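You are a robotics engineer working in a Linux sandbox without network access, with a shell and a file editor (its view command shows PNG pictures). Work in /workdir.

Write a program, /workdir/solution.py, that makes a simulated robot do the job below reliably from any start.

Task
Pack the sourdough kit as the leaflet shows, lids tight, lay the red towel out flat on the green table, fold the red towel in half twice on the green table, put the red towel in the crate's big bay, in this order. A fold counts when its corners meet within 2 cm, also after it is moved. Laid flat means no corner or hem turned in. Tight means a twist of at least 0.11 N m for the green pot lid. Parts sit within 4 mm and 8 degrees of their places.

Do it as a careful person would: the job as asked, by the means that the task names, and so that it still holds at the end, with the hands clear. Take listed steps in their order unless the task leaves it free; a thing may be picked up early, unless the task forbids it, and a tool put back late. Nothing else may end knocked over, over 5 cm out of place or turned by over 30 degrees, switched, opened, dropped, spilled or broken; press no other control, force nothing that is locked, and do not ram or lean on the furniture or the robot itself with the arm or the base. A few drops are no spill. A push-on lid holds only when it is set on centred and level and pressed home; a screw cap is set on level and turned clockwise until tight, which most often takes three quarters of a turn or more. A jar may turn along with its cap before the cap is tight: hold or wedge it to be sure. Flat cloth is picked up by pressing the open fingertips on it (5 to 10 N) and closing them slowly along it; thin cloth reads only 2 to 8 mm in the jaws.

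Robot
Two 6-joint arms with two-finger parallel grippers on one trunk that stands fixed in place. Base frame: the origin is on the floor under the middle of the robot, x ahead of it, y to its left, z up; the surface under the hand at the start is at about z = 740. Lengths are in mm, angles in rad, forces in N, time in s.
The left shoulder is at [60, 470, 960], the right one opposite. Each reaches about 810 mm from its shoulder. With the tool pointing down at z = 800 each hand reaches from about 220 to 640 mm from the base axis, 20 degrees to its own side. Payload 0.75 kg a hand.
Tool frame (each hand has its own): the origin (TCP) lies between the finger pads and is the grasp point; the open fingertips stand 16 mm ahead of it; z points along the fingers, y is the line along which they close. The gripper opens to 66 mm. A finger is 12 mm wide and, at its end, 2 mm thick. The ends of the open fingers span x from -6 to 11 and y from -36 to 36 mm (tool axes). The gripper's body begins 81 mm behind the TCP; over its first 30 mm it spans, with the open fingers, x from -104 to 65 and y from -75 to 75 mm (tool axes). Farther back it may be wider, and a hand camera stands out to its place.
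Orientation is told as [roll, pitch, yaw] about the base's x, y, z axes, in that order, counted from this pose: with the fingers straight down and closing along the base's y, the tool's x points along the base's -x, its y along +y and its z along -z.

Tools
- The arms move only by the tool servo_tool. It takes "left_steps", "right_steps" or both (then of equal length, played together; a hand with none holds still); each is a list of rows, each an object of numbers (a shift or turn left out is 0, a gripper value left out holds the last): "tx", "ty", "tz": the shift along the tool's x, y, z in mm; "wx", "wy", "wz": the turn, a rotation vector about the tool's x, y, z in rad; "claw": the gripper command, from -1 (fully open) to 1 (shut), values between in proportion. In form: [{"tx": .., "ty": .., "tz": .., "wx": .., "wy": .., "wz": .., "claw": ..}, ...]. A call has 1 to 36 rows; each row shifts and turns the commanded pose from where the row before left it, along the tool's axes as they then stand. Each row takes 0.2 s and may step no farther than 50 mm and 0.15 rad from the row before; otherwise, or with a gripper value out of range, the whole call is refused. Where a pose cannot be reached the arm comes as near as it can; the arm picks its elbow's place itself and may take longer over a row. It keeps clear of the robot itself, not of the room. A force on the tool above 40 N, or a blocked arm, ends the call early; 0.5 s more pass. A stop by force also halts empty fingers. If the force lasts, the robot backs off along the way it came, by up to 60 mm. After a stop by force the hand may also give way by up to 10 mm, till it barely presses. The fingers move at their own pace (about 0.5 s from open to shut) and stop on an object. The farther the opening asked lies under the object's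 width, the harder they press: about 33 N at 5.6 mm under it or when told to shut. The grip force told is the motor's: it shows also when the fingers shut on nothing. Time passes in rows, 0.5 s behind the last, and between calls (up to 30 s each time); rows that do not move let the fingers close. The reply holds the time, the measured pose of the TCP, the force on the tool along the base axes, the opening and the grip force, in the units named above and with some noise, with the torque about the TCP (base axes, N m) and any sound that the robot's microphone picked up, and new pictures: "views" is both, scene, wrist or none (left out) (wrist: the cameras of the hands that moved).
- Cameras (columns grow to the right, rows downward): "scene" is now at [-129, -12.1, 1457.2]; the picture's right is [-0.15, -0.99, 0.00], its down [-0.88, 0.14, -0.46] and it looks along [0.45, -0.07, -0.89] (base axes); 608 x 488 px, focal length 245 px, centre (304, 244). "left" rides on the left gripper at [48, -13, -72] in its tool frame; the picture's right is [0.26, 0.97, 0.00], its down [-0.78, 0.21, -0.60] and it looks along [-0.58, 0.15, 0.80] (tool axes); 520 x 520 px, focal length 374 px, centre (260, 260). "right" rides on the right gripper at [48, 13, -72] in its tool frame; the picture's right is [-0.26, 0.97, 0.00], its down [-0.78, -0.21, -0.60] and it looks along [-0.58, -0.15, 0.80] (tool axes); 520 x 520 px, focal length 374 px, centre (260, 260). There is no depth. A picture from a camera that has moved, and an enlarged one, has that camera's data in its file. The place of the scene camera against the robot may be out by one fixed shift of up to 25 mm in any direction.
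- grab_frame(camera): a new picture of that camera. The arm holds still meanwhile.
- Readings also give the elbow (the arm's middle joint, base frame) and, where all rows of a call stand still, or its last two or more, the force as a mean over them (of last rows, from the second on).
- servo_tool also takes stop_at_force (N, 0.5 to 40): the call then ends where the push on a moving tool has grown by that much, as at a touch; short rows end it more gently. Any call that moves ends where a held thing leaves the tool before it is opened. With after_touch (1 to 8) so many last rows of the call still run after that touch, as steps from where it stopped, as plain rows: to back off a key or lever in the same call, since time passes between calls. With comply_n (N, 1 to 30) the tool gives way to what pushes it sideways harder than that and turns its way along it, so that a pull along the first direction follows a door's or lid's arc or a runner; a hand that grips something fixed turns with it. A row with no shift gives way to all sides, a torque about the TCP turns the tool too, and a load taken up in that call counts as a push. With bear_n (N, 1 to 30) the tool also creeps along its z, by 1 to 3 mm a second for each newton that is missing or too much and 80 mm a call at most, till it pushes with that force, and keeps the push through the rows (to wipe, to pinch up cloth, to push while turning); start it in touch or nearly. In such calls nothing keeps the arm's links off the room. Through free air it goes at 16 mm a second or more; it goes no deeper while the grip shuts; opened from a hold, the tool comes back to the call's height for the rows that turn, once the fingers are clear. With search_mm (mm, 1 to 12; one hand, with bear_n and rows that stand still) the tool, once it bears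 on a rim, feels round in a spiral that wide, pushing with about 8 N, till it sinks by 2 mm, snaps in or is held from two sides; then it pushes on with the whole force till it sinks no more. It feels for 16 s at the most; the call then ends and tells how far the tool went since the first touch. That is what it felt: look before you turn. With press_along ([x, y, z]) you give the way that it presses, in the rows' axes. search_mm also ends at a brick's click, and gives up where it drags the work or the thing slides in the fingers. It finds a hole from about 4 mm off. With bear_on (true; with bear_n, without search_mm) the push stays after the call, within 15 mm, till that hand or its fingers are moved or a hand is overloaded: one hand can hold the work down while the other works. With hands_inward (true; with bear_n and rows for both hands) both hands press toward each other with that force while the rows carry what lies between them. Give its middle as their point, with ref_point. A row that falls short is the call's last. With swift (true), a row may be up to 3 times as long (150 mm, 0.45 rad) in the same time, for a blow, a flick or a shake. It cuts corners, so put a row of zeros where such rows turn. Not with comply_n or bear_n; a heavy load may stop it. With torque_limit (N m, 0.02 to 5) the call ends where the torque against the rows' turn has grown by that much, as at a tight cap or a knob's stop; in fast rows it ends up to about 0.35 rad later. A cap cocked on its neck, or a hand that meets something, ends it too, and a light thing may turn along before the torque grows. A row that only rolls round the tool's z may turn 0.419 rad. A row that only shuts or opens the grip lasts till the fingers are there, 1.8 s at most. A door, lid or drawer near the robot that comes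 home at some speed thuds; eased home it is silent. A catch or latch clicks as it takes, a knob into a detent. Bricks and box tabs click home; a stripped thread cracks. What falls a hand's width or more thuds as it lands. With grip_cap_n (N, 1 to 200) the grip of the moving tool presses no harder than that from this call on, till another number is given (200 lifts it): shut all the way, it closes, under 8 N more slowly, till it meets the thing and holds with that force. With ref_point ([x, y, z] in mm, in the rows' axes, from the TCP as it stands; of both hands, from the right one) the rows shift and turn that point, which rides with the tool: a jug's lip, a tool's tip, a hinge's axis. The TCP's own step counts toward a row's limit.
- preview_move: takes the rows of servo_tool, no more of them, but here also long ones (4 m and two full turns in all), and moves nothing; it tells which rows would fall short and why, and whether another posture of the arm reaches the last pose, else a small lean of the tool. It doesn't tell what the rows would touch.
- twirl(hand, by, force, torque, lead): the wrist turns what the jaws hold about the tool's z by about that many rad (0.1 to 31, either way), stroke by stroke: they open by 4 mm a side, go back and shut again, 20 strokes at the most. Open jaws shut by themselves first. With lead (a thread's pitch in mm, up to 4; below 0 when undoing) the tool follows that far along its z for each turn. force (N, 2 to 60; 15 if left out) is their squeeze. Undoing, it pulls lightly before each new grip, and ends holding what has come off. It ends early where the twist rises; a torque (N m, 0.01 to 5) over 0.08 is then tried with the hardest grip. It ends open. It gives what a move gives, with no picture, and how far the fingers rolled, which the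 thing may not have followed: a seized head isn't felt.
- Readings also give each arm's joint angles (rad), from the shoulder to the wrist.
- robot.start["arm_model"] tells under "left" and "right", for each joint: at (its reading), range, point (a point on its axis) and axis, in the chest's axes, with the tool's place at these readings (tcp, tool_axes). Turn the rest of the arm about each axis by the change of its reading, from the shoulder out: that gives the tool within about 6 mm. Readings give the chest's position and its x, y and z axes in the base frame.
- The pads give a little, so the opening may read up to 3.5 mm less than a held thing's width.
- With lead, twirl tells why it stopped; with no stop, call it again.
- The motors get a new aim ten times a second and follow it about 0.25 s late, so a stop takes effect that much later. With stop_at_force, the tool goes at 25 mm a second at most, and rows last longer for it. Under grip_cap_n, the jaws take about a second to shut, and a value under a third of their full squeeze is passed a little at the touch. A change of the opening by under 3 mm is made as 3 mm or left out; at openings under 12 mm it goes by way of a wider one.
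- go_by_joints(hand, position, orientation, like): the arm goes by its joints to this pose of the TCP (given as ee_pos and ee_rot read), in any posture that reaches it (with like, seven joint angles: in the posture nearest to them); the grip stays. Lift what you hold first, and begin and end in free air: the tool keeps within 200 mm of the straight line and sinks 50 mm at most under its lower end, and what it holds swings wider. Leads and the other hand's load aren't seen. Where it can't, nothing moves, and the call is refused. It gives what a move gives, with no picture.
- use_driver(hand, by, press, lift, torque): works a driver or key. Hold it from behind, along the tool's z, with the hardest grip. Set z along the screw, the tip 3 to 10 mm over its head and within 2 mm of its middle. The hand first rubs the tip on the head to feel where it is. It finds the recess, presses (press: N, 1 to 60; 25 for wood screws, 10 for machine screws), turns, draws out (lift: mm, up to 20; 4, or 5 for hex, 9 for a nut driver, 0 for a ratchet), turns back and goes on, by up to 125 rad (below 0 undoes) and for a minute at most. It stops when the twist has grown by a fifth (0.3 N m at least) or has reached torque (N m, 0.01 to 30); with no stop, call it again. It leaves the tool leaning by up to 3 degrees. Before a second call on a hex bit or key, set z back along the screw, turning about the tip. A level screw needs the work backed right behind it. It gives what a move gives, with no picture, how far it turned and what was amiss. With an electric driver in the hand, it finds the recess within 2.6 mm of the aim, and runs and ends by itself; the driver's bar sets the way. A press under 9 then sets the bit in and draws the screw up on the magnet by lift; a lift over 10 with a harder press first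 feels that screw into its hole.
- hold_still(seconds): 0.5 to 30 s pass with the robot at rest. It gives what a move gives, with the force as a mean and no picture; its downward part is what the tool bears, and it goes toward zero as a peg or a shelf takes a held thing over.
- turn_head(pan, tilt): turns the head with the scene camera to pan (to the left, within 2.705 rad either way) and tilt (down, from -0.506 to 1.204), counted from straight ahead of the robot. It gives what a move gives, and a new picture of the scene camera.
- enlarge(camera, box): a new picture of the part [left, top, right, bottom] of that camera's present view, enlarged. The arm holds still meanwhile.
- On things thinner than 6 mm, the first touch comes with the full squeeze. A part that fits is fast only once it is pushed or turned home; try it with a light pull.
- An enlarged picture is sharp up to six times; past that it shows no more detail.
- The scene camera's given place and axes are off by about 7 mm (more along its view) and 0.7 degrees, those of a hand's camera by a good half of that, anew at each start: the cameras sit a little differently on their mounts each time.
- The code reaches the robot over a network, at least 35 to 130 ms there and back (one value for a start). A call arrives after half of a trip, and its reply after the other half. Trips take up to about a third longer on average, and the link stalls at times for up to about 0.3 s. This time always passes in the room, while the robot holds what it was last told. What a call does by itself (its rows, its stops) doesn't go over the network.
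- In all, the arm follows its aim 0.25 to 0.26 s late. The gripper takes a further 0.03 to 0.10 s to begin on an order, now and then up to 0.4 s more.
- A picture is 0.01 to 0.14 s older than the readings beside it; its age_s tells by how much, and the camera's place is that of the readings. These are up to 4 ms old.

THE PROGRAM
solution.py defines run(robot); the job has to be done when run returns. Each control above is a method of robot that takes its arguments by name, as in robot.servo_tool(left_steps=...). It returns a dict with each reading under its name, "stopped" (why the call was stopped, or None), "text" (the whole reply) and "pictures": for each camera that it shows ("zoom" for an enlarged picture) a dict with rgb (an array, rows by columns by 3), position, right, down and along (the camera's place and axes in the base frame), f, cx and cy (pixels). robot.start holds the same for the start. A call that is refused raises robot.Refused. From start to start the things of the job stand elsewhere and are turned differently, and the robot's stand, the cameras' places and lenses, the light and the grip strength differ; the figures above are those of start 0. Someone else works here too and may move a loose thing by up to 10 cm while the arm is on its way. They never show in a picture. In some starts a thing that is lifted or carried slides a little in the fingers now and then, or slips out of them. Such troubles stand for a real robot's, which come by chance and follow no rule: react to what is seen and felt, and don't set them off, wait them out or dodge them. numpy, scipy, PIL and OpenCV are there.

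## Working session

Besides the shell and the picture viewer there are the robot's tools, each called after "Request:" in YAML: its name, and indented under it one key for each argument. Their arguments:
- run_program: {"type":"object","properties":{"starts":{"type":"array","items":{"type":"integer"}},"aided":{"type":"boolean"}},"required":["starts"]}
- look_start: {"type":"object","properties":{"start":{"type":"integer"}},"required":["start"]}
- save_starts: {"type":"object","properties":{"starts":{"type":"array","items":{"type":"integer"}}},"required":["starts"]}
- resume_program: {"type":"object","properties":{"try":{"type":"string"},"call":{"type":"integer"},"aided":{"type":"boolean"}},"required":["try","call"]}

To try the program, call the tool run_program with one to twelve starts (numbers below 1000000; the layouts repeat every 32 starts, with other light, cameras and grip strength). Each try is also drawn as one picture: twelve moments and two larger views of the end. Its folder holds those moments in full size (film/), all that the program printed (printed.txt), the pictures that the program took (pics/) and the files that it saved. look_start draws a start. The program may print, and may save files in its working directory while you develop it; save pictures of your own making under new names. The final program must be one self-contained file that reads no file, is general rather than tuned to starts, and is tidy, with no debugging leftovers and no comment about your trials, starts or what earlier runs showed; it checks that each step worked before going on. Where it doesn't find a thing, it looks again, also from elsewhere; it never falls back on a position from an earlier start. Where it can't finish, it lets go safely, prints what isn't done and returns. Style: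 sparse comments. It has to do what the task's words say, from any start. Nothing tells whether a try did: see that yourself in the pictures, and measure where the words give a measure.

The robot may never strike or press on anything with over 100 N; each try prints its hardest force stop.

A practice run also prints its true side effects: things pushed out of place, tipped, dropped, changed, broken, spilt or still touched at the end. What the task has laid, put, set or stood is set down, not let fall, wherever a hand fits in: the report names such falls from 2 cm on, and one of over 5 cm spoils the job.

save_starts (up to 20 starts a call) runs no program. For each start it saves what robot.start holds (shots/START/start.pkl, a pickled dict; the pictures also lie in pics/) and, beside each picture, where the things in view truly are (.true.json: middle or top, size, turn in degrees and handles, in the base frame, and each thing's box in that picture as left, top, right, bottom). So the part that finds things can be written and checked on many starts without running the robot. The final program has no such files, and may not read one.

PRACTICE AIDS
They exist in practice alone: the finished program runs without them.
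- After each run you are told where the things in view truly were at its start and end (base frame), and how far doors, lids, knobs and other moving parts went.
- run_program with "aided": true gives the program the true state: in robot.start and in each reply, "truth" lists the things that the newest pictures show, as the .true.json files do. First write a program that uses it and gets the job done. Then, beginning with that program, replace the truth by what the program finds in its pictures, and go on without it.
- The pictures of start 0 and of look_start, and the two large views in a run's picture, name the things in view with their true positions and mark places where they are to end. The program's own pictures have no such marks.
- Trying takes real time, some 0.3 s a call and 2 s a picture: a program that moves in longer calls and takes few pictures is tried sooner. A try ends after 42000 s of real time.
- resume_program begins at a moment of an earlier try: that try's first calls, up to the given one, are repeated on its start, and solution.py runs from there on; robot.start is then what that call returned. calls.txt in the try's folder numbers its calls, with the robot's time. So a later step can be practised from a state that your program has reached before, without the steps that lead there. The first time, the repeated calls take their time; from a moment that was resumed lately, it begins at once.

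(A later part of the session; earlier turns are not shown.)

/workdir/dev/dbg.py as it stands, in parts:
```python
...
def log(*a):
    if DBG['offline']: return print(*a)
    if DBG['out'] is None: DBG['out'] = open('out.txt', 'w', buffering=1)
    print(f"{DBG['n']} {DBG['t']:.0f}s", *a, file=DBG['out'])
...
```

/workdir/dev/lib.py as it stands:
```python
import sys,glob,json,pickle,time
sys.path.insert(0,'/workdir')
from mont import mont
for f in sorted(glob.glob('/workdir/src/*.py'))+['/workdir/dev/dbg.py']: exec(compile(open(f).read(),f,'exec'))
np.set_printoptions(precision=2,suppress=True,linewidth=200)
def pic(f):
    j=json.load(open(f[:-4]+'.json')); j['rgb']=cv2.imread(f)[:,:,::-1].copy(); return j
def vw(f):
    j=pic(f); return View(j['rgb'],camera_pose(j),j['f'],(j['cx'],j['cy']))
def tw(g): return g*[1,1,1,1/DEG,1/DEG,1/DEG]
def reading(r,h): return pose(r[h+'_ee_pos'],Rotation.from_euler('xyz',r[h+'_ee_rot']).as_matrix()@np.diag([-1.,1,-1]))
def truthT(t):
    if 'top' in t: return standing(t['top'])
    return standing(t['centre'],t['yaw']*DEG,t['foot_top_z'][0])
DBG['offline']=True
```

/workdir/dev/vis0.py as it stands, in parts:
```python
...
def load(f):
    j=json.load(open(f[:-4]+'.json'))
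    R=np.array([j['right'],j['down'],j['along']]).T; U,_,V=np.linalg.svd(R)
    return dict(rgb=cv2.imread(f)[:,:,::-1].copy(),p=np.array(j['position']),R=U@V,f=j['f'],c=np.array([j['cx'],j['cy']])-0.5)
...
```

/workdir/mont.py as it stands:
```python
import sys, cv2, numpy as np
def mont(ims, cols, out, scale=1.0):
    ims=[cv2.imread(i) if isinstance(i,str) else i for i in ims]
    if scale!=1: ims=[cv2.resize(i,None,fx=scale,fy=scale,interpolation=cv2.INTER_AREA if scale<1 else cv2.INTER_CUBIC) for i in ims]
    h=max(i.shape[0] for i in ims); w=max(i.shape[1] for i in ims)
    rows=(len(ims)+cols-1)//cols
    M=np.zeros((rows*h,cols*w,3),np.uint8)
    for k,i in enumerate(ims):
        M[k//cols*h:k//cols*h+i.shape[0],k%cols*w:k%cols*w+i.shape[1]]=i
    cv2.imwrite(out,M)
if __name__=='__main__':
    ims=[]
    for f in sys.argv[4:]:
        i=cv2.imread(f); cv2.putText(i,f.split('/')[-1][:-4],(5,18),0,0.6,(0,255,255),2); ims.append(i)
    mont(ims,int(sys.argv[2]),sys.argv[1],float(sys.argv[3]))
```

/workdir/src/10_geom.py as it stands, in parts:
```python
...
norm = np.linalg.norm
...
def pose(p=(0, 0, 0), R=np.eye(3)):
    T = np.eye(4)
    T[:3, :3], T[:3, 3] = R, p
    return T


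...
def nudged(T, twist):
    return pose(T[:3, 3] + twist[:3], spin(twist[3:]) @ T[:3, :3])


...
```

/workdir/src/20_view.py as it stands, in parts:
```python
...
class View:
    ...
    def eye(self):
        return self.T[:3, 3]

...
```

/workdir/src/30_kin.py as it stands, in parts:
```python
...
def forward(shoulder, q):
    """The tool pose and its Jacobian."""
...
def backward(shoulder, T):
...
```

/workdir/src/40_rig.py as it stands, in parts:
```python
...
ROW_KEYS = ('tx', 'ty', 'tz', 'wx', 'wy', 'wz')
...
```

```bash
cd /workdir && grep -v "  find" runs/010_start2/out.txt | cut -c1-200 | sed -n 10,200p
```

```text
22 25s hop brush [422.8 235.1 740. ] left lean 0 to [300.  88. 740.] cost 32
26 35s   sight left [ 0.1  0.  -0.   0.  -0.  -0. ] chi 0.2 held 0.00 {'brush': 0.8, 'green pot': 0.6, 'purple pot': 0.6, 'green lid': 0.2, 'purple lid': 0.7}
26 35s   TRUE brush [424.0, 236.0, 768.0] tilt 0 yaw 0.0 est-true [ 0.7  1.4 -1.2] tilt 0.0 yaw -0.0 {}
29 39s took brush [-0.6 -0.7  0.7] 36.2
29 39s   TRUE brush [423.0, 236.0, 768.0] tilt 0 yaw 0.0 est-true [ 1.7  1.4 -1.2] tilt 0.0 yaw -0.0 {}
32 43s   hold brush [ 0.7 -0.3 -0.4  0.2 -1.  -0. ]
32 43s   sight left [-0.   0.2 -0.   0.1  0.  -0. ] chi 1.0 held 0.78 {'crate': 0.3, 'blue lid': 0.8, 'table': 0.5}
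33 45s put brush [ 1.1 -1.1  0.5]
35 48s   TRUE brush [303.0, 87.0, 768.0] tilt 0 yaw -30.0 est-true [ 0.3  2.2 -0.7] tilt 0.3 yaw -29.9 {}
35 48s hop brush [301.2  86.9 740. ] right lean 10 to None cost 7
39 58s   sight right [ 1.   1.9  1.3  0.1 -0.1 -0.1] chi 6.0 held 0.00 {'scraper rest': 0.7, 'scraper': 0.7, 'brush': 0.8, 'green pot': 0.6, 'yellow pot': 0.5, 'blue pot': 0.6, 'yellow lid': 0.5, 'pur
39 58s   TRUE brush [303.0, 87.0, 768.0] tilt 0 yaw -30.0 est-true [ 0.9  0.2 -1.2] tilt 0.0 yaw 0.0 {}
41 62s    settle [0.2 0.2 0.4] [-0.  -0.1  0.1] [ 0.2  0.9 -3.3 -1.2  2.3 -1.7]
43 64s took brush [-0.7  0.6  0.1] 36.0
43 64s   TRUE brush [303.0, 88.0, 768.0] tilt 0 yaw -30.0 est-true [ 0.9 -0.8 -1.2] tilt 0.0 yaw 0.0 {}
46 69s   hold brush [ 0.2 -0.1 -0.5 -0.  -0.5  0. ]
46 69s   sight right [ 0.1  0.   0.2  0.  -0.  -0. ] chi 0.4 held 0.76 {'crate': 0.9, 'table': 0.8}
46 69s   TRUE brush [558.0, -221.0, 807.0] tilt 1 yaw -74.0 est-true [-0.3 -1.5 -0.8] tilt 0.4 yaw -44.3 {}
46 69s   TRUE crate [601.0, -340.0, 758.0] tilt 0 yaw -119.0 est-true [ 1.1 -1.2  0. ] tilt 0.0 yaw -119.1 {}
47 71s    settle [1.4 0.3 1.9] [ 0.2 -0.2  0.2] [-1.7 -1.2 -4.2  3.2  1.6 -7.2]
48 72s    settle [ 0.  -0.3 -1. ] [0.2 0.1 0.1] [-2.1  0.7  2.3  4.4 -3.4 -5.1]
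48 72s   SEAT brush [ 1.1  0.1 21.2] tilt 0 yaw -74.0 z [765.0, 821.0] crate [601.0, -340.0] -119.0 F [1.1, -0.4, 3.1]
49 73s entry brush [ 0.3 -0.2 -6.6]
49 73s   SEAT brush [ 1.1  0.1 11.2] tilt 0 yaw -74.0 z [755.0, 812.0] crate [601.0, -340.0] -119.0 F [1.1, 0.1, 2.4]
50 74s bottom brush [ 0.8 -0.3  1. ]
50 74s   SEAT brush [1.1 0.1 1.2] tilt 0 yaw -74.0 z [745.0, 801.0] crate [601.0, -340.0] -119.0 F [-0.8, -0.8, 6.2]
52 77s   SEAT brush [1.1 0.1 1.2] tilt 0 yaw -74.0 z [745.0, 801.0] crate [601.0, -340.0] -119.0 F [-0.6, 0.0, -4.1]
59 81s hop yellow pot [346.8 357.7 740. ] left lean 0 to [300.  88. 740.] cost 33
62 89s   sight left [-0.2 -0.1  0.2 -0.   0.1  0. ] chi 1.9 held 0.00 {'scraper rest': 0.8, 'scraper': 0.6, 'green pot': 0.4, 'yellow pot': 0.7, 'blue pot': 0.4, 'green lid': 0.6, 'purple lid': 0.9}
62 89s   TRUE yellow pot [348.0, 358.0, 768.0] tilt 0 yaw -118.0 est-true [ 0.9  1.4 -0.2] tilt 0.0 yaw 0.0 {}
64 92s    settle [-0.5 -0.2 -0.2] [ 0.  -0.1  0.3] [-2.1 -0.5  1.9  2.  -2.1 -8.2]
66 94s took yellow pot [-1.2  0.4 -0.9] 45.8
66 94s   TRUE yellow pot [348.0, 358.0, 768.0] tilt 0 yaw -117.0 est-true [ 0.9  1.4 -0.2] tilt 0.0 yaw 0.0 {}
69 99s   hold yellow pot [-1.1 -0.3  1.5  0.6  0.8 -0. ]
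69 99s   sight left [ 0.1 -0.2 -0.  -0.  -0.  -0. ] chi 0.2 held 0.56 {'crate': 0.3, 'blue lid': 0.8, 'table': 0.4}
70 101s put yellow pot [ 2.2 -2.  -0.8]
72 104s   TRUE yellow pot [304.0, 87.0, 768.0] tilt 0 yaw -162.0 est-true [ 0.4  1.2 -1. ] tilt 0.2 yaw -44.9 {}
72 104s hop yellow pot [302.1  85.9 740. ] right lean 10 to None cost 8
76 114s   sight right [-0.4  0.5  0.4  0.   0.  -0.1] chi 2.8 held 0.00 {'scraper rest': 0.8, 'scraper': 0.7, 'yellow pot': 0.4, 'purple lid': 0.6, 'blue lid': 0.9, 'table': 0.9}
76 114s   TRUE yellow pot [304.0, 87.0, 768.0] tilt 0 yaw -162.0 est-true [ 0.8  0.8 -0.3] tilt 0.0 yaw -0.0 {}
79 119s took yellow pot [-0.2  1.8  0.9] 45.8
79 119s   TRUE yellow pot [305.0, 88.0, 768.0] tilt 0 yaw -162.0 est-true [-0.2 -0.2 -0.3] tilt 0.0 yaw -0.0 {}
82 124s   hold yellow pot [-0.1  0.1  0.3 -0.7  0.4  0. ]
82 124s   sight right [ 0.2  0.  -0.4  0.1 -0.  -0. ] chi 1.4 held 0.63 {'crate': 0.9, 'brush': 0.6, 'table': 0.9}
82 124s   TRUE yellow pot [462.0, -260.0, 817.0] tilt 1 yaw 138.0 est-true [ 0.7 -1.  -0.5] tilt 1.0 yaw -59.1 {}
82 124s   TRUE crate [601.0, -340.0, 758.0] tilt 0 yaw -119.0 est-true [ 1.3 -1.   0. ] tilt 0.0 yaw -119.2 {}
83 126s    settle [-0.3  1.1 -1.3] [0.2 0.  0.2] [ 0.8  2.6  1.   4.9 -4.8 -5.9]
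84 127s    settle [-0.3  0.5 -1.4] [-0.  0.  0.] [ 1.4  3.3  0.2 -0.7 -2.6  1.8]
84 127s   SEAT yellow pot [ 0.5  0.4 21.2] tilt 1 yaw 138.0 z [765.0, 822.0] crate [601.0, -340.0] -119.0 F [1.6, 0.4, -3.1]
85 128s entry yellow pot [ 0.   0.2 -5.9]
85 128s   SEAT yellow pot [ 0.5 -0.6 12.2] tilt 1 yaw 138.0 z [756.0, 814.0] crate [601.0, -340.0] -119.0 F [1.2, 1.7, 2.3]
86 130s bottom yellow pot [-0.1 -0.1  0.4]
86 130s   SEAT yellow pot [ 0.5 -0.6  0.2] tilt 1 yaw 139.0 z [745.0, 802.0] crate [601.0, -340.0] -119.0 F [-0.1, 0.4, 5.0]
88 132s   SEAT yellow pot [ 0.5 -0.6  0.2] tilt 0 yaw 139.0 z [745.0, 801.0] crate [601.0, -340.0] -119.0 F [-1.0, -0.5, -4.2]
95 136s hop blue pot [609.7 405.  740. ] left lean 0 to [300.  88. 740.] cost 36
98 145s   sight left [ 0.  -0.1  0.4  0.1  0.   0.1] chi 1.5 held 0.00 {'scraper rest': 0.7, 'purple pot': 0.7, 'blue pot': 0.6, 'green lid': 0.9, 'purple lid': 0.3}
98 145s   TRUE blue pot [610.0, 405.0, 762.0] tilt 0 yaw -74.0 est-true [ 1.3  2.3 -0.3] tilt 0.0 yaw 0.0 {}
100 148s    settle [-0.1 -0.2 -0.5] [ 0.1  0.1 -0.1] [-1.1  1.8 -1.7  1.8  1.4 -0.2]
102 150s took blue pot [-0.1 -0.5 -0.5] 35.4
102 150s   TRUE blue pot [610.0, 405.0, 762.0] tilt 0 yaw -74.0 est-true [ 1.3  2.3 -0.3] tilt 0.0 yaw 0.0 {}
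105 156s   hold blue pot [-0.8  0.2  2.1  0.6  1.5 -0. ]
105 156s   sight left [ 0.2 -0.1 -0.1 -0.  -0.   0. ] chi 0.2 held 0.51 {'crate': 0.1, 'blue lid': 0.7, 'table': 0.5}
106 158s put blue pot [-0.3  0.2 -2.1]
108 161s   TRUE blue pot [301.0, 90.0, 762.0] tilt 0 yaw -59.0 est-true [ 0.9  0.4 -2.3] tilt 0.4 yaw 15.0 {}
108 161s hop blue pot [299.5  88.3 740. ] right lean 10 to None cost 8
112 172s   sight right [ 0.2  0.2  0.3 -0.1  0.   0. ] chi 1.4 held 0.00 {'scraper rest': 0.8, 'scraper': 0.6, 'blue pot': 0.4, 'purple lid': 0.8, 'blue lid': 0.9, 'table': 0.8}
112 172s   TRUE blue pot [301.0, 90.0, 762.0] tilt 0 yaw -59.0 est-true [-0.1  0.4 -0.3] tilt 0.0 yaw 0.0 {}
114 175s    settle [ 1.3 -0.1 -0.2] [ 0.1 -0.4 -0. ] [-0.3 -2.7  6.6 -5.3 -8.5  1. ]
116 177s took blue pot [ 1.3 -0.1 -0.2] 35.4
116 177s   TRUE blue pot [302.0, 89.0, 762.0] tilt 0 yaw -59.0 est-true [-1.1  1.4 -0.3] tilt 0.0 yaw 0.0 {}
119 183s   hold blue pot [ 0.5 -0.6  1.3  0.5  1.7 -0. ]
119 183s   sight right [ 0.1  0.1 -0.5  0.  -0.  -0. ] chi 1.4 held 0.43 {'crate': 0.8, 'yellow pot': 0.5, 'table': 0.6}
119 183s   TRUE blue pot [478.0, -361.0, 809.0] tilt 0 yaw -118.0 est-true [ 1.9 -1.  -1.4] tilt 1.8 yaw -59.0 {}
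119 183s   TRUE crate [601.0, -340.0, 758.0] tilt 0 yaw -119.0 est-true [ 1.  -1.2  0. ] tilt 0.0 yaw -119.2 {}
120 184s    settle [1.9 1.9 1.5] [ 0.1 -0.1  0. ] [ 2.2  0.8 -7.7  2.2  3.8  0.1]
121 185s    settle [ 0.2 -0.6 -0. ] [-0.1  0.   0.1] [-1.1  0.4 -0.7 -0.7  0.9 -1.8]
121 185s   SEAT blue pot [-1.  -0.3 23.2] tilt 2 yaw -118.0 z [767.0, 813.0] crate [601.0, -340.0] -119.0 F [3.2, 1.4, 0.8]
122 186s entry blue pot [  0.1  -0.5 -10.4]
122 186s   SEAT blue pot [-1.  -0.3  9.2] tilt 2 yaw -118.0 z [753.0, 799.0] crate [601.0, -340.0] -119.0 F [-1.0, -0.7, 2.0]
123 187s bottom blue pot [ 0.8  0.3 -0.7]
123 187s   SEAT blue pot [-1.  -0.3  0.2] tilt 2 yaw -118.0 z [745.0, 790.0] crate [602.0, -340.0] -119.0 F [-0.7, -0.2, 7.2]
125 190s   SEAT blue pot [-1.   0.7  0.2] tilt 0 yaw -118.0 z [745.0, 789.0] crate [602.0, -340.0] -119.0 F [-0.2, -0.8, -4.5]
132 193s hop yellow lid [487.   93.9 740. ] left lean 0 to [300.  88. 740.] cost 49
135 203s   sight left [ 0.5 -0.1  0.   0.  -0.1  0. ] chi 2.4 held 0.00 {'crate': 0.5, 'purple pot': 0.6, 'yellow lid': 0.9}
135 203s   TRUE yellow lid [488.0, 95.0, 747.0] tilt 0 yaw -158.0 est-true [0.7 1.6 0.3] tilt 0.0 yaw 0.0 {}
137 206s    settle [-1.2 -0.2  0.8] [ 0.3  0.2 -0.2] [-2.3  1.2 -5.2  1.8 10.2  1. ]
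139 209s took yellow lid [-0.2 -0.6  0.8] 47.8
139 209s   TRUE yellow lid [488.0, 95.0, 748.0] tilt 0 yaw -158.0 est-true [ 0.7  1.6 -0.7] tilt 0.0 yaw 0.0 {}
142 214s   hold yellow lid [-0.2 -0.1 -0.3  0.2  0.4 -0. ]
142 214s   sight left [-0.2 -0.1 -0.  -0.   0.  -0. ] chi 0.2 held 0.93 {'blue lid': 0.6, 'table': 0.5}
143 216s put yellow lid [1.  0.2 0.5]
145 218s   TRUE yellow lid [303.0, 89.0, 747.0] tilt 0 yaw -173.0 est-true [0.3 1.4 0.7] tilt 0.3 yaw -15.1 {}
145 218s hop yellow lid [301.1  88.2 740. ] right lean 10 to None cost 24
149 230s   sight right [-0.2  0.8 -0.4 -0.1  0.  -0.1] chi 4.1 held 0.00 {'yellow lid': 0.9, 'blue lid': 0.9, 'table': 0.9}
149 230s   TRUE yellow lid [303.0, 89.0, 747.0] tilt 0 yaw -173.0 est-true [-0.1  0.7  0.3] tilt 0.0 yaw 0.0 {}
151 233s    settle [0.5 0.5 0. ] [-0.   0.3  0.3] [ -1.9   9.1 -18.4   4.4  12.4  -6.3]
153 235s took yellow lid [ 0.8  0.6 -0.2] 47.6
153 235s   TRUE yellow lid [304.0, 89.0, 748.0] tilt 0 yaw -173.0 est-true [-1.1  0.7 -0.7] tilt 0.0 yaw 0.0 {}
156 241s   hold yellow lid [ 0.  -0.   0.1  0.2  0.1 -0. ]
156 241s   sight right [ 0.1  0.   0.2  0.  -0.  -0. ] chi 0.8 held 0.81 {'crate': 0.9, 'brush': 0.7, 'yellow pot': 0.9, 'blue pot': 0.2, 'table': 0.8}
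156 241s   TRUE yellow lid [462.0, -260.0, 831.0] tilt 1 yaw 113.0 est-true [0.3 0.  0.4] tilt 0.4 yaw -74.0 {}
156 241s   TRUE crate [602.0, -340.0, 758.0] tilt 0 yaw -119.0 est-true [ 0.1 -0.7  0. ] tilt 0.0 yaw -119.3 {}
157 242s    settle [0.1 1.7 0.9] [ 0.2 -0.3 -0.1] [ 3.2 -2.4  1.6  0.  -5.2  4.9]
158 244s    settle [-2.  -0.2 -0.7] [-0.3  0.3  0. ] [ 2.5  0.3  1.4 -3.1  5.9  3.9]
159 245s    settle [ 1.9 -0.2  0.6] [ 0.4 -0.2  0. ] [ -4.7   0.1  -1.8   7.9  -4.2 -10.7]
160 246s    settle [-0.1 -3.1 -1.2] [-0.3 -0.  -0. ] [-3.5 -0.3  5.4 -7.  -3.1  1. ]
161 246s    settle [-1.3  0.6  0.4] [-0.2  0.3  0.1] [ 2.9  0.3 -3.2 -1.4  9.6  2.9]
161 246s   SEAT yellow lid [-1.6  0.2 16.8] tilt 1 yaw 113.0 z [805.0, 820.0] crate [602.0, -340.0] -119.0 F [-4.7, -3.5, 0.0]
162 248s entry yellow lid [3.4 3.4 0.3]
162 248s   SEAT yellow lid [ 2.4  3.2 12.8] tilt 1 yaw 113.0 z [801.0, 816.0] crate [602.0, -340.0] -119.0 F [-2.1, 0.0, 10.8]
163 264s   ! servo_tool {'stopped': 'stopped in row 2 (right hand): it sank and bears again, or is held from two sides; the commanded pose is now the measured one', 'the right tool went since the firs
163 264s search yellow lid [ 2.4 -0.6 -8.4]
163 264s   SEAT yellow lid [ 1.4 -1.8  3.8] tilt 4 yaw 114.0 z [790.0, 810.0] crate [602.0, -340.0] -119.0 F [-2.2, -1.7, 3.4]
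164 264s bottom yellow lid [4.2 0.9 4. ]
164 264s   SEAT yellow lid [3.4 0.2 4.8] tilt 4 yaw 114.0 z [791.0, 810.0] crate [602.0, -340.0] -119.0 F [-0.2, 1.6, 4.3]
165 267s   ! servo_tool {'heard': 'snap'}
165 267s pressed yellow lid [ 8.9  4.5 -4.1]
165 267s   SEAT yellow lid [3.4 0.2 2.8] tilt 4 yaw 110.0 z [789.0, 809.0] crate [602.0, -340.0] -119.0 F [-11.6, -5.1, 24.5]
166 268s after yellow lid [ 8.9  4.7 -4.3] [-10.4, -4.3, 23.4]
168 270s   SEAT yellow lid [-0.6  0.2  1.8] tilt 0 yaw 110.0 z [790.0, 805.0] crate [602.0, -340.0] -119.0 F [1.3, 1.7, -3.3]
175 274s hop blue lid [317.7 176.2 740. ] right lean 34 to None cost 48
178 284s   sight right [ 0.1 -0.  -0.4 -0.  -0.  -0.1] chi 1.4 held 0.00 {'scraper rest': 0.7, 'scraper': 0.8, 'purple lid': 0.7, 'blue lid': 0.9, 'table': 0.9}
178 284s   TRUE blue lid [320.0, 178.0, 747.0] tilt 0 yaw -120.0 est-true [-0.8 -0.6  0.3] tilt 0.0 yaw 0.0 {}
180 287s    settle [-2.1 -0.1 -1.5] [0.2 0.2 0.1] [  1.6  -4.8  16.3   8.  -13.3  -4.5]
181 288s    settle [ 2.6 -2.3 -1.1] [-0.3 -0.1 -0.3] [-3.3 -2.5  7.3 -7.1 -2.   5.1]
183 291s took blue lid [ 3.6 -1.5  0.5] 37.7
183 291s   TRUE blue lid [323.0, 178.0, 749.0] tilt 0 yaw -120.0 est-true [-3.8 -0.6 -1.7] tilt 0.0 yaw 0.0 {}
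186 297s   hold blue lid [-1.6  0.2 -0.2 -0.2 -0.6  0. ]
186 297s   sight right [ 0.2 -0.4 -0.3  0.1  0.1  0.1] chi 1.9 held 0.83 {'crate': 0.9, 'brush': 0.5, 'blue pot': 0.5, 'yellow lid': 0.6, 'table': 0.6}
186 297s   TRUE blue lid [475.0, -361.0, 824.0] tilt 1 yaw -74.0 est-true [ 0.3 -1.   0.4] tilt 1.0 yaw 46.1 {}
186 297s   TRUE crate [602.0, -340.0, 758.0] tilt 0 yaw -119.0 est-true [ 0.2 -1.3  0. ] tilt 0.0 yaw -119.3 {}
187 299s    settle [ 2.2 -0.7  0.5] [ 0.1 -0.4  0. ] [-2.3  1.2 -5.   1.6 -1.2 -4.8]
188 300s    settle [ 1.2 -0.4  0.6] [ 0.  -0.1  0. ] [-1.1  0.9 -4.7 -0.4  2.3 -0.8]
189 301s    settle [ 0.6  0.1 -0.8] [-0.  -0.1 -0.1] [ 0.5  1.6 -0.8  0.1 -3.1  0.2]
189 301s   SEAT blue lid [ 0.   0.5 15.8] tilt 1 yaw -75.0 z [792.0, 807.0] crate [602.0, -340.0] -119.0 F [7.7, -0.5, -2.2]
190 302s entry blue lid [-0.8 -0.  -6.1]
190 302s   SEAT blue lid [-1.   0.5  5.8] tilt 1 yaw -74.0 z [782.0, 798.0] crate [602.0, -340.0] -119.0 F [1.8, 0.5, 2.3]
191 303s bottom blue lid [-0.6  0.9  2.5]
191 303s   SEAT blue lid [-1.   0.5  2.8] tilt 1 yaw -74.0 z [779.0, 795.0] crate [602.0, -340.0] -119.0 F [1.5, -1.0, 6.3]
192 305s   ! servo_tool {'heard': 'snap'}
192 305s pressed blue lid [0.9 0.8 0.9]
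192 305s   SEAT blue lid [0.  1.5 1.8] tilt 1 yaw -75.0 z [778.0, 793.0] crate [602.0, -340.0] -119.0 F [-4.6, -2.9, 27.3]
193 306s after blue lid [0.9 0.8 0.9] [-5.4, -3.8, 27.1]
195 309s   SEAT blue lid [1.  1.5 1.8] tilt 0 yaw -75.0 z [778.0, 793.0] crate [602.0, -340.0] -119.0 F [2.3, -0.2, -3.5]
```

```bash
cd /workdir && grep -v "  find\|settle" runs/010_start6/out.txt | cut -c1-260 | sed -n '20,42p'; echo ...; grep -n "TROUBLE\|entry\|search\|bottom\|pressed\|  !" runs/010_start6/out.txt runs/010_start12/out.txt | cut -c1-330; grep -v "  find" runs/010_start12/out.txt | cut -c1-200 | sed -n '19,40p'
```

```text
40 60s   sight right [-0.4 -0.3 -1.6 -0.4 -0.3 -0. ] chi 9.2 held 0.00 {'scraper rest': 0.8, 'scraper': 0.6, 'brush': 0.7, 'yellow pot': 0.7, 'purple pot': 0.5, 'yellow lid': 0.7, 'purple lid': 0.6, 'table': 0.4}
40 60s   TRUE brush [315.0, 41.0, 768.0] tilt 0 yaw -33.0 est-true [ 0.5 -1.4 -1.2] tilt 0.0 yaw 0.0 {}
45 67s took brush [1.1 2.1 2.3] 36.0
45 67s   TRUE brush [317.0, 43.0, 769.0] tilt 0 yaw -33.0 est-true [-1.5 -3.4 -2.2] tilt 0.0 yaw 0.0 {}
47 70s   ! servo_tool {'stopped': 'stopped in row 4 (right hand): the held thing left the tool; the commanded pose is now the measured one', 'stopped in row 4 (right hand)': 'the held thing left the tool; the commanded pose is now the measured one'}
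47 70s TROUBLE the brush slipped out of the fingers
58 80s hop yellow pot [663.2 239.9 740. ] left lean 20 to [332.  40. 740.] cost 39
61 88s   sight left [-0.2  0.  -1.3  0.  -0.   0. ] chi 6.7 held 0.00 {'yellow pot': 0.5}
61 88s   TRUE yellow pot [647.0, 241.0, 768.0] tilt 0 yaw 140.0 est-true [ 1.3  0.5 -0.2] tilt 0.0 yaw 0.0 {}
64 93s took yellow pot [-2.2  0.4 -2. ] 45.6
64 93s   TRUE yellow pot [648.0, 241.0, 768.0] tilt 0 yaw 140.0 est-true [ 0.3  0.5 -0.2] tilt 0.0 yaw 0.0 {}
66 98s   ! servo_tool {'heard': 'thud'}
67 98s   hold yellow pot [-1.7 -0.4  0.9  1.  -0.5 -0.1]
67 98s   sight left [-0.  -0.1  0.1  0.   0.1 -0.1] chi 1.4 held 0.34 {'crate': 0.9, 'blue pot': 0.5, 'table': 0.4}
68 100s put yellow pot [1.1 0.2 0.8]
70 104s   TRUE yellow pot [319.0, 41.0, 768.0] tilt 0 yaw 95.0 est-true [1.1 1.  0.6] tilt 0.4 yaw -45.1 {}
70 104s hop yellow pot [333.3  40.3 740. ] right lean 0 to None cost 0
75 117s   sight right [ 0.2  0.3 -0.3 -0.1 -0.  -0. ] chi 1.2 held 0.00 {'scraper rest': 0.8, 'scraper': 0.7, 'brush': 0.0, 'yellow pot': 0.7, 'purple pot': 0.6, 'yellow lid': 0.8, 'purple lid': 0.5, 'table': 0.6}
75 117s   TRUE yellow pot [319.0, 41.0, 768.0] tilt 0 yaw 95.0 est-true [-0.2 -1.5 -0.2] tilt 0.0 yaw 0.0 {}
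80 124s took yellow pot [ 0.8 -2.9  0.7] 45.8
80 124s   TRUE yellow pot [321.0, 40.0, 768.0] tilt 0 yaw 95.0 est-true [-2.2 -0.5 -0.2] tilt 0.0 yaw 0.0 {}
83 129s   hold yellow pot [-0.3 -0.2  0.6 -0.1  1.   0. ]
83 129s   sight right [-0.2  0.1  0.8 -0.   0.  -0. ] chi 3.4 held 0.69 {'crate': 0.9}
...
runs/010_start6/out.txt:37:47 70s   ! servo_tool {'stopped': 'stopped in row 4 (right hand): the held thing left the tool; the commanded pose is now the measured one', 'stopped in row 4 (right hand)': 'the held thing left the tool; the commanded pose is now the measured one'}
runs/010_start6/out.txt:38:47 70s TROUBLE the brush slipped out of the fingers
runs/010_start6/out.txt:54:66 98s   ! servo_tool {'heard': 'thud'}
runs/010_start6/out.txt:72:85 132s entry yellow pot [-1.3  0.2 -8.4]
runs/010_start6/out.txt:74:86 133s bottom yellow pot [-0.3  0.2 -0.5]
runs/010_start6/out.txt:89:100 151s TROUBLE the fingers do not pass the blue pot
runs/010_start6/out.txt:122:139 216s entry yellow lid [-1.2  0.1 -7.5]
runs/010_start6/out.txt:124:140 218s bottom yellow lid [-0.   0.4  1.9]
runs/010_start6/out.txt:126:141 220s   ! servo_tool {'heard': 'snap'}
runs/010_start6/out.txt:127:141 220s pressed yellow lid [ 3.3  0.4 -5.2]
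runs/010_start6/out.txt:162:178 280s entry blue lid [-0.5 -1.  -7.2]
runs/010_start6/out.txt:164:179 280s bottom blue lid [-0.9 -1.  -2.3]
runs/010_start6/out.txt:166:180 283s pressed blue lid [  0.7  -1.3 -16. ]
runs/010_start12/out.txt:35:38 50s entry brush [5.  1.3 0.7]
runs/010_start12/out.txt:37:39 61s   ! servo_tool {'stopped': 'stopped in row 2 (right hand): it sank and bears again, or is held from two sides; the commanded pose is now the measured one', 'the right tool went since the first touch': [-6.9, -2.3, -5.7], 'stopped in row 2 (right hand)': 'it sank and bears again, or is held from
runs/010_start12/out.txt:38:39 61s search brush [-1.9 -1.  -5.2]
runs/010_start12/out.txt:40:40 63s bottom brush [ 4.5  1.1 14.3]
runs/010_start12/out.txt:76:77 120s entry yellow pot [-0.2  0.3 -6.9]
runs/010_start12/out.txt:78:78 121s bottom yellow pot [ 0.8  0.8 -0.6]
runs/010_start12/out.txt:102:100 151s entry blue pot [-0.6  0.9 -8.6]
runs/010_start12/out.txt:104:101 152s bottom blue pot [ 0.4  0.9 -0.3]
runs/010_start12/out.txt:136:136 208s entry yellow lid [ 0.1 -0.4 -8.2]
runs/010_start12/out.txt:138:137 209s bottom yellow lid [1.6 0.4 2.3]
runs/010_start12/out.txt:140:138 211s   ! servo_tool {'heard': 'snap'}
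runs/010_start12/out.txt:141:138 211s pressed yellow lid [1.9 0.4 0.7]
runs/010_start12/out.txt:173:174 268s entry blue lid [-0.3 -0.1 -8. ]
runs/010_start12/out.txt:175:175 269s bottom blue lid [ 0.9 -0.3  1.5]
runs/010_start12/out.txt:177:176 271s   ! servo_tool {'heard': 'snap'}
runs/010_start12/out.txt:178:176 271s pressed blue lid [ 2.8 -0.5 -3.9]
33 45s   TRUE crate [555.0, -440.0, 758.0] tilt 0 yaw -128.0 est-true [ 0.2 -2.3  0. ] tilt 0.0 yaw -127.9 {}
34 47s    settle [ 1.4 -0.4 -0.6] [ 0.2  0.  -0.4] [-2.1  3.9 -4.4  1.5 -0.5  5.1]
35 48s    settle [-0.8 -0.8 -1.7] [-0.5  0.1  0.3] [  1.6   3.2   0.  -10.2   1.5   2.6]
36 49s    settle [-2.2  2.4 -1.4] [0.3 0.4 0.3] [  2.2   2.1   0.9  15.7   2.9 -14.5]
37 50s    settle [-0.2  0.4 -0.2] [-0.1 -0.  -0.1] [ 2.2  0.2  0.4 -6.  -0.9  8. ]
37 50s   SEAT brush [-0.4 -0.1 22.2] tilt 0 yaw 33.0 z [766.0, 822.0] crate [555.0, -440.0] -128.0 F [1.7, 1.7, -3.8]
38 50s entry brush [5.  1.3 0.7]
38 50s   SEAT brush [ 4.6  0.9 19.2] tilt 2 yaw 33.0 z [762.0, 819.0] crate [555.0, -440.0] -128.0 F [-5.3, -1.6, 8.1]
39 61s   ! servo_tool {'stopped': 'stopped in row 2 (right hand): it sank and bears again, or is held from two sides; the commanded pose is now the measured one', 'the right tool went since the first 
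39 61s search brush [-1.9 -1.  -5.2]
39 61s   SEAT brush [-3.4 -2.1 16.2] tilt 23 yaw 33.0 z [753.0, 822.0] crate [555.0, -440.0] -128.0 F [-1.6, -1.3, 5.2]
40 63s bottom brush [ 4.5  1.1 14.3]
40 63s   SEAT brush [ 1.6 -0.1 18.2] tilt 11 yaw 33.0 z [758.0, 822.0] crate [555.0, -440.0] -128.0 F [-9.7, -2.3, 13.7]
42 66s   SEAT brush [-11.4  -4.1   8.2] tilt 39 yaw 41.0 z [743.0, 817.0] crate [555.0, -440.0] -128.0 F [0.8, 0.3, -4.6]
49 70s hop yellow pot [310.2 190.3 740. ] left lean 0 to [316.  24. 740.] cost 25
52 77s   sight left [-0.2 -0.5  0.  -0.   0.1 -0.1] chi 3.8 held 0.00 {'green pot': 0.7, 'yellow pot': 0.7, 'blue pot': 0.5, 'purple lid': 0.9, 'blue lid': 0.8, 'table': 0.4}
52 77s   TRUE yellow pot [304.0, 194.0, 768.0] tilt 0 yaw 16.0 est-true [ 0.6  0.9 -0.2] tilt 0.0 yaw 0.0 {}
54 80s    settle [-0.8  0.8 -0.5] [ 0.2 -0.1  0.4] [ -2.   -0.7   4.    4.8  -2.3 -12.2]
56 83s took yellow pot [-0.9  0.7  0.1] 45.6
56 83s   TRUE yellow pot [303.0, 194.0, 768.0] tilt 0 yaw 16.0 est-true [ 1.6  0.9 -0.2] tilt 0.0 yaw 0.0 {}
59 87s   hold yellow pot [ 0.1 -0.3  0.6  0.6  1.1 -0. ]
59 87s   sight left [-0.  -1.   0.1 -0.1  0.  -0. ] chi 4.4 held 0.47 {'crate': 0.1, 'blue pot': 0.4, 'purple lid': 0.2, 'table': 0.4}
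```

View /workdir/runs/010_start6/film.png

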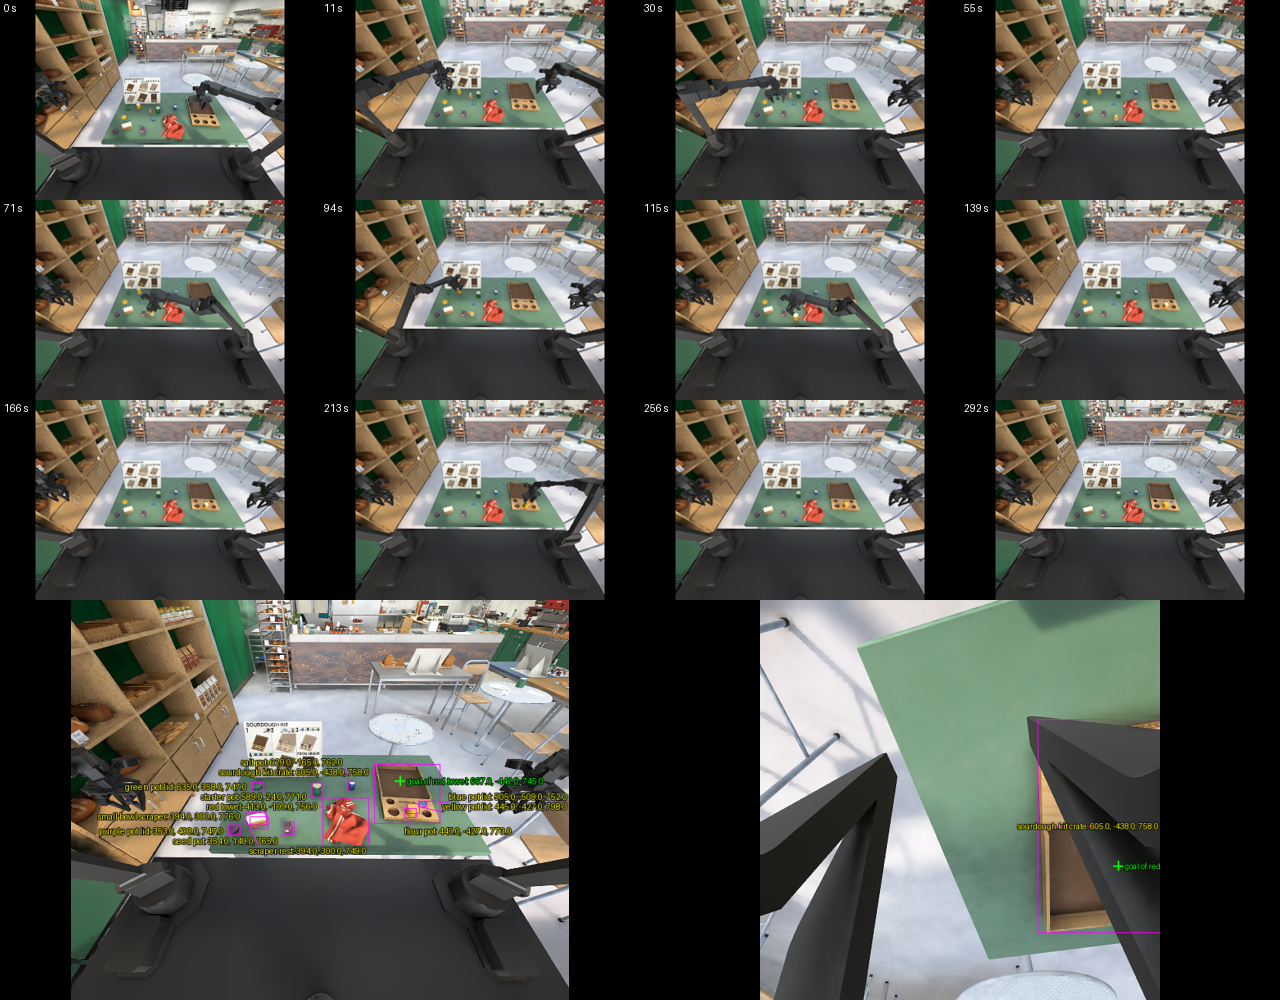

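```bash
cd /workdir && cat >> dev/lib.py <<'EOF'
def stream(f):
    f=open(f if f.endswith('.pkl') else f'/workdir/runs/{f}/log.pkl','rb')
    while True:
        try: yield pickle.load(f)
        except Exception: return
EOF
cat > dev/t11.py <<'EOF'
exec(open('/workdir/dev/lib.py').read())
L=list(stream('010_start6'))
for i,(n,k,r,t) in enumerate(L,1):
    if 44<=i<=68:
        b=[t for t in r.get('truth',[]) if 'brush' in t['name']]
        print(i,n,r.get('time_s'),r.get('right_ee_pos'),r.get('right_grip_width'),r.get('right_grip_force'),[(t['centre'],t['tilt'],t['yaw']) for t in b])
print(L[-1][3])
L=list(stream('009_start2'))
sh=np.array([60,-470,960.])
from scipy.optimize import differential_evolution
Q=np.array([backward(sh,reading(r,'right')) for n,k,r,t in L[16:]])
steps=[np.array([k['right_steps'][0].get(x,0) for x in ROW_KEYS]) for n,k,r,t in L[17:]]
def sim(p,show=False):
    w,lam,tp,tr=p[:4]; fr=np.array([4,12,7,p[4],p[5],5])/1000
    q=Q[0].copy(); qc=q+p[6:12]*fr; C=nudged(forward(sh,qc)[0],np.r_[p[12:15]*tp*.6,p[15:18]*tr*.6]); out=[]
    W=np.array([.001]*3+[w]*3)
    for s in steps:
        for h in (0,1):
            C=C@nudged(pose(),s/2)
            for it in range(30):
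                T,J=forward(sh,qc); e=np.r_[C[:3,3]-T[:3,3],cv2.Rodrigues(C[:3,:3]@T[:3,:3].T)[0][:,0]]
                if norm(e[:3])<tp and norm(e[3:])<tr: break
                J=J*W[:,None]; qc=qc+J.T@np.linalg.solve(J@J.T+lam**2*np.eye(6),e*W)
            q=np.clip(q,qc-fr,qc+fr)
        out.append(q)
    E=1000*(np.array(out)-Q[1:])
    if show:
        for a,b in zip(out,Q[1:]): print(np.round(1000*(a-Q[0]),1),np.round(1000*(b-Q[0]),1))
    return np.abs(E).mean()
r=differential_evolution(sim,[(.03,1),(.005,.15),(.2,1.5),(.002,.02),(0,4),(0,4)]+[(-1,1)]*12,maxiter=25,popsize=5,seed=1,polish=False)
print(r.fun,r.x[:6]*[1,1000,1,1000,1,1]); sim(r.x,True)
EOF
OMP_NUM_THREADS=1 timeout 550 python3 dev/t11.py
```

```text
44 servo_tool 65.7 [316.1, 42.0, 789.0] 42.0 0.0 [([315.0, 41.0, 768.0], 0, -33.0)]
45 servo_tool 67.2 [316.9, 44.1, 790.1] 36.0 22.6 [([317.0, 43.0, 769.0], 0, -33.0)]
46 servo_tool 68.0 [315.8, 41.3, 797.4] 36.0 23.3 [([315.0, 40.0, 776.0], 0, -33.0)]
47 servo_tool 69.9 [318.6, 42.9, 865.3] 0.0 16.4 [([362.0, 89.0, 759.0], 91, -32.0)]
48 servo_tool 70.9 [318.6, 42.9, 865.3] 0.0 16.8 [([362.0, 89.0, 759.0], 91, -32.0)]
49 servo_tool 72.4 [318.6, 42.9, 865.3] 0.0 16.1 [([362.0, 89.0, 759.0], 91, -32.0)]
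50 servo_tool 73.9 [318.6, 43.6, 863.6] 11.0 0.0 [([362.0, 89.0, 759.0], 91, -32.0)]
51 servo_tool 75.3 [320.0, 45.9, 922.6] 11.0 0.1 [([362.0, 89.0, 759.0], 91, -32.0)]
52 servo_tool 79.8 [273.5, -616.8, 975.7] 11.0 0.0 [([362.0, 89.0, 759.0], 91, -32.0)]
53 enlarge None None None None [([362.0, 89.0, 759.0], 91, -32.0)]
54 enlarge None None None None [([362.0, 89.0, 759.0], 91, -32.0)]
55 enlarge None None None None [([362.0, 89.0, 759.0], 91, -32.0)]
56 enlarge None None None None [([362.0, 89.0, 759.0], 91, -32.0)]
57 enlarge None None None None [([362.0, 89.0, 759.0], 91, -32.0)]
58 enlarge None None None None [([362.0, 89.0, 759.0], 91, -32.0)]
59 servo_tool 83.7 [273.4, -616.9, 975.8] 11.0 0.1 [([362.0, 89.0, 759.0], 91, -32.0)]
60 servo_tool 88.2 [273.4, -616.9, 975.9] 11.0 0.1 [([362.0, 89.0, 759.0], 91, -32.0)]
61 grab_frame None None None None [([362.0, 89.0, 759.0], 91, -32.0)]
62 servo_tool 90.4 [273.4, -616.9, 975.9] 11.0 0.1 [([362.0, 89.0, 759.0], 91, -32.0)]
63 servo_tool 91.4 [273.4, -616.9, 975.9] 11.0 0.2 [([362.0, 89.0, 759.0], 91, -32.0)]
64 servo_tool 93.0 [273.4, -616.9, 975.9] 11.0 0.1 [([362.0, 89.0, 759.0], 91, -32.0)]
65 servo_tool 94.4 [273.4, -616.9, 975.9] 11.0 0.1 [([362.0, 89.0, 759.0], 91, -32.0)]
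66 servo_tool 98.2 [273.4, -616.9, 975.9] 11.0 0.1 [([202.0, 129.0, 79.0], 24, -1.0)]
67 grab_frame None None None None [([224.0, 119.0, 73.0], 39, -8.0)]
68 servo_tool 100.4 [273.4, -616.9, 975.9] 11.0 0.0 [([231.0, 179.0, 19.0], 91, -71.0)]
283.87338876724243
1.319994995653666 [ 0.28 85.62  1.27  3.98  3.34  2.19]
[0. 0. 0. 0. 0. 0.] [0. 0. 0. 0. 0. 0.]
[0. 0. 0. 0. 0. 0.] [ 0.3 -0.5  2.  -0.  -5.5  1.3]
[ 0.   0.   0.   0.  -4.2  0. ] [ 0.3 -0.3  2.1 -0.  -5.8  1.3]
[ 0.   0.   0.   0.  -4.2  0. ] [ 0.3 -0.3  2.1 -0.  -5.8  1.3]
[ 0.   0.   0.   0.  -6.7  0. ] [ 0.3 -0.3  2.1 -0.  -5.8  1.3]
[ 0.   0.   0.   0.  -6.7  0. ] [ 0.1 -0.1  1.7 -0.1 -6.6  1.2]
[ 0.   0.   0.   0.  -6.7  0. ] [ 0.1 -0.1  1.7 -0.1 -6.6  1.2]
[ 0.   0.   2.7  0.  -9.   0. ] [ 0.2  0.2  2.4 -0.1 -7.6  1.2]
[ 0.   0.   2.7  0.  -9.   0. ] [ 0.2  0.2  2.4 -0.1 -7.6  1.2]
[  0.    0.    7.7   0.  -11.2   0. ] [ 0.2  0.1  3.  -0.1 -8.1  1.3]
[  0.    0.    7.7   0.  -11.2   0. ] [ -0.7  -0.1  11.7  -0.  -11.6  -1.7]
[  0.    0.   13.3   0.  -13.4   0. ] [ -0.2   0.2  14.7  -0.  -14.9  -1.2]
[  0.    0.   13.3   0.  -13.4   0. ] [ -0.2   0.2  14.7  -0.  -14.9  -1.2]
[  0.    0.   13.3   0.  -13.4   0. ] [ -0.2   0.2  14.7  -0.  -14.9  -1.2]
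[  0.    0.   13.3   0.  -13.4   0. ] [ -0.2   0.2  14.7  -0.  -14.9  -1.2]
[  0.    0.   13.3   0.  -13.4   0. ] [ -0.1  -0.3  15.6  -0.  -15.3  -1.1]
[  0.    0.   13.3   0.  -13.4   0. ] [ -0.1  -0.3  15.6  -0.  -15.3  -1.1]
[  0.    0.   13.3   0.  -13.4   0. ] [ -0.2  -0.1  15.2   0.  -13.1  -1.2]
[  0.    0.   13.3   0.  -13.4   0. ] [ -0.2  -0.1  15.2   0.  -13.1  -1.2]
[  0.    0.   13.3   0.  -13.4   0. ] [ -0.8  -0.2  15.5   0.  -12.3  -1.8]
[ -0.    0.   12.    0.  -13.4   0. ] [-0.4  0.3 10.5  0.  -8.9 -1.4]
[ -0.    0.   12.    0.  -13.4   0. ] [ -0.7  -0.5   7.6  -0.  -11.1  -1.7]
[ -0.    0.    7.    0.  -11.5   0. ] [ -0.8  -0.2   6.6  -0.  -10.4  -1.8]
[ -0.    0.    7.    0.  -11.5   0. ] [ -0.8  -0.2   6.6  -0.  -10.4  -1.8]
[ -0.    0.    7.    0.  -11.5   0. ] [ -0.8  -0.2   6.6  -0.  -10.4  -1.8]
[-0.   0.   3.1  0.  -9.7  0. ] [ -0.8  -0.3   6.5  -0.  -10.2  -1.8]
[-0.   0.   3.1  0.  -9.7  0. ] [ -0.8  -0.3   6.5  -0.  -10.2  -1.8]
[-0.   0.   3.1  0.  -9.7  0. ] [-0.7 -0.1  5.3 -0.  -9.2 -1.6]
[-0.   0.   1.9  0.  -8.7  0. ] [-0.7 -0.1  5.3 -0.  -9.2 -1.6]
[-0.   0.   1.9  0.  -8.7  0. ] [-0.8 -0.2  2.7 -0.1 -8.5 -1.8]
[-0.   0.   1.5  0.  -8.3  0. ] [ 0.5 -0.4  2.6 -0.1 -7.2 -2.5]
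[-0.   0.   1.5  0.  -8.3  0. ] [ 0.4 -0.1  2.1 -0.1 -7.  -2.6]
[-0.   0.   1.5  0.  -8.3  0. ] [ 0.3  0.1  1.7 -0.  -4.9 -2.7]
[ 2.5  0.   1.3  0.  -8.2  0.2] [ 1.5  0.8 -1.8 -0.1 -4.  -1.5]
[ 2.5  0.   1.3  0.  -8.2  0.2] [ 2.4  0.8 -1.8 -0.1 -4.  -0.5]
[ 5.4  0.   1.2  0.  -8.1  3.1] [ 2.4  0.8 -1.8 -0.1 -4.  -0.5]
[ 5.4  0.   1.2  0.  -8.1  3.1] [ 4.5  0.  -0.9 -0.1 -6.2  1.5]
[ 5.7  0.   1.2  0.  -4.   3.8] [ 3.6  0.1 -0.9  2.3 -8.2 -0.6]
[ 5.7  0.   1.2  0.  -4.   3.8] [ 3.6  0.1 -0.9  2.3 -8.2 -0.6]
[ 5.8  0.   1.2  0.  -0.3  3.9] [ 4.2  0.4 -2.2  0.1  5.8  1.2]
[5.8 0.  1.2 0.  3.5 3.9] [ 4.6 -0.5 -0.2  2.4  3.8  2.3]
[5.8 0.  1.2 0.  3.5 3.9] [ 4.5 -0.3 -0.7  2.4  3.9  2.3]
[5.8 0.  1.2 0.  7.2 3.9] [ 4.4 -0.3 -0.7  2.4  2.9  2.2]
[ 5.8  0.   1.2  0.  10.9  3.9] [ 5.6 -0.1 -1.  -1.1  6.1  5.2]
[ 5.8  0.   1.2  0.  10.9  3.9] [ 5.   0.6 -1.7  2.5  8.1  3.7]
[ 5.8  0.   0.8  0.  10.9  3.9] [ 5.   0.6 -1.7  2.5  8.1  3.7]
[ 5.8  0.   0.8  0.  10.9  3.9] [ 5.2  0.8 -1.   2.5  8.1  3.9]
[5.8 0.  0.5 0.  8.4 3.9] [ 5.1  1.1 -1.4  2.5  8.3  3.8]
[5.8 0.  0.4 0.  4.8 3.9] [ 5.1  1.1 -1.4  2.5  8.3  3.8]
[5.8 0.  0.4 0.  4.8 3.9] [ 5.5  1.1 -2.   2.3 -4.2  4.3]
[5.8 0.  0.3 0.  1.  4. ] [ 5.5  1.1 -2.   2.3 -4.2  4.3]
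[ 5.8  0.   0.3  0.  -2.7  4. ] [ 5.4  1.4 -2.4  2.4 -2.   4.2]
[ 5.8  0.   0.3  0.  -2.7  4. ] [ 5.4  1.4 -2.4  2.4 -2.   4.2]
[ 5.8  0.   0.3 -3.2 -3.3  6.1] [ 5.4  1.4 -2.4  2.4 -2.   4.2]
[ 5.8  0.   0.3 -3.2 -3.3  6.1] [ 5.3  0.7 -1.3 -4.8 -6.4  6.9]
[ 5.8  0.   0.3 -7.6 -3.4  8.5] [ 5.8  0.7 -1.3 -6.  -6.4  8. ]
[  5.8   0.    0.3 -12.1  -3.4  10.9] [  6.2   0.6  -1.3 -13.1  -6.   12.2]
[  5.8   0.    0.3 -12.1  -3.4  10.9] [  6.    0.5  -1.2 -13.1  -6.1  12. ]
[  5.8   0.    0.3 -16.5  -3.4  13.2] [  6.    0.5  -1.2 -13.1  -6.1  12. ]
[  5.8   0.    0.3 -20.9  -3.4  15.6] [  6.2   0.4  -0.2 -21.4  -6.9  14.7]
[  5.8   0.    0.3 -20.9  -3.4  15.6] [  6.4   0.5  -0.3 -21.4  -6.8  16.9]
[  6.1   0.    0.3 -20.9  -3.4  15.6] [  8.4   0.6  -0.9 -19.2 -10.3  17.8]
[  6.1   0.    0.3 -20.9  -3.4  15.6] [  7.8   0.   -0.  -16.8 -10.7  15.9]
[  6.2   0.    0.3 -18.9  -3.4  15.6] [  7.5   1.2  -1.6 -16.7  -6.3  15.5]
[  6.2   0.    0.3 -14.5  -3.5  15.6] [ 8.4  1.2 -1.3 -6.  -6.8 15.6]
[  6.2   0.    0.3 -14.5  -3.5  15.6] [ 8.6  1.1 -1.4 -5.9 -4.5 15.7]
[  6.2   0.    0.3 -10.1  -3.6  15.6] [ 8.6  1.1 -1.4 -5.9 -4.5 15.7]
[ 6.3  0.   0.3 -5.7 -3.7 15.2] [ 8.6  1.1 -1.4 -5.9 -4.5 15.7]
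```

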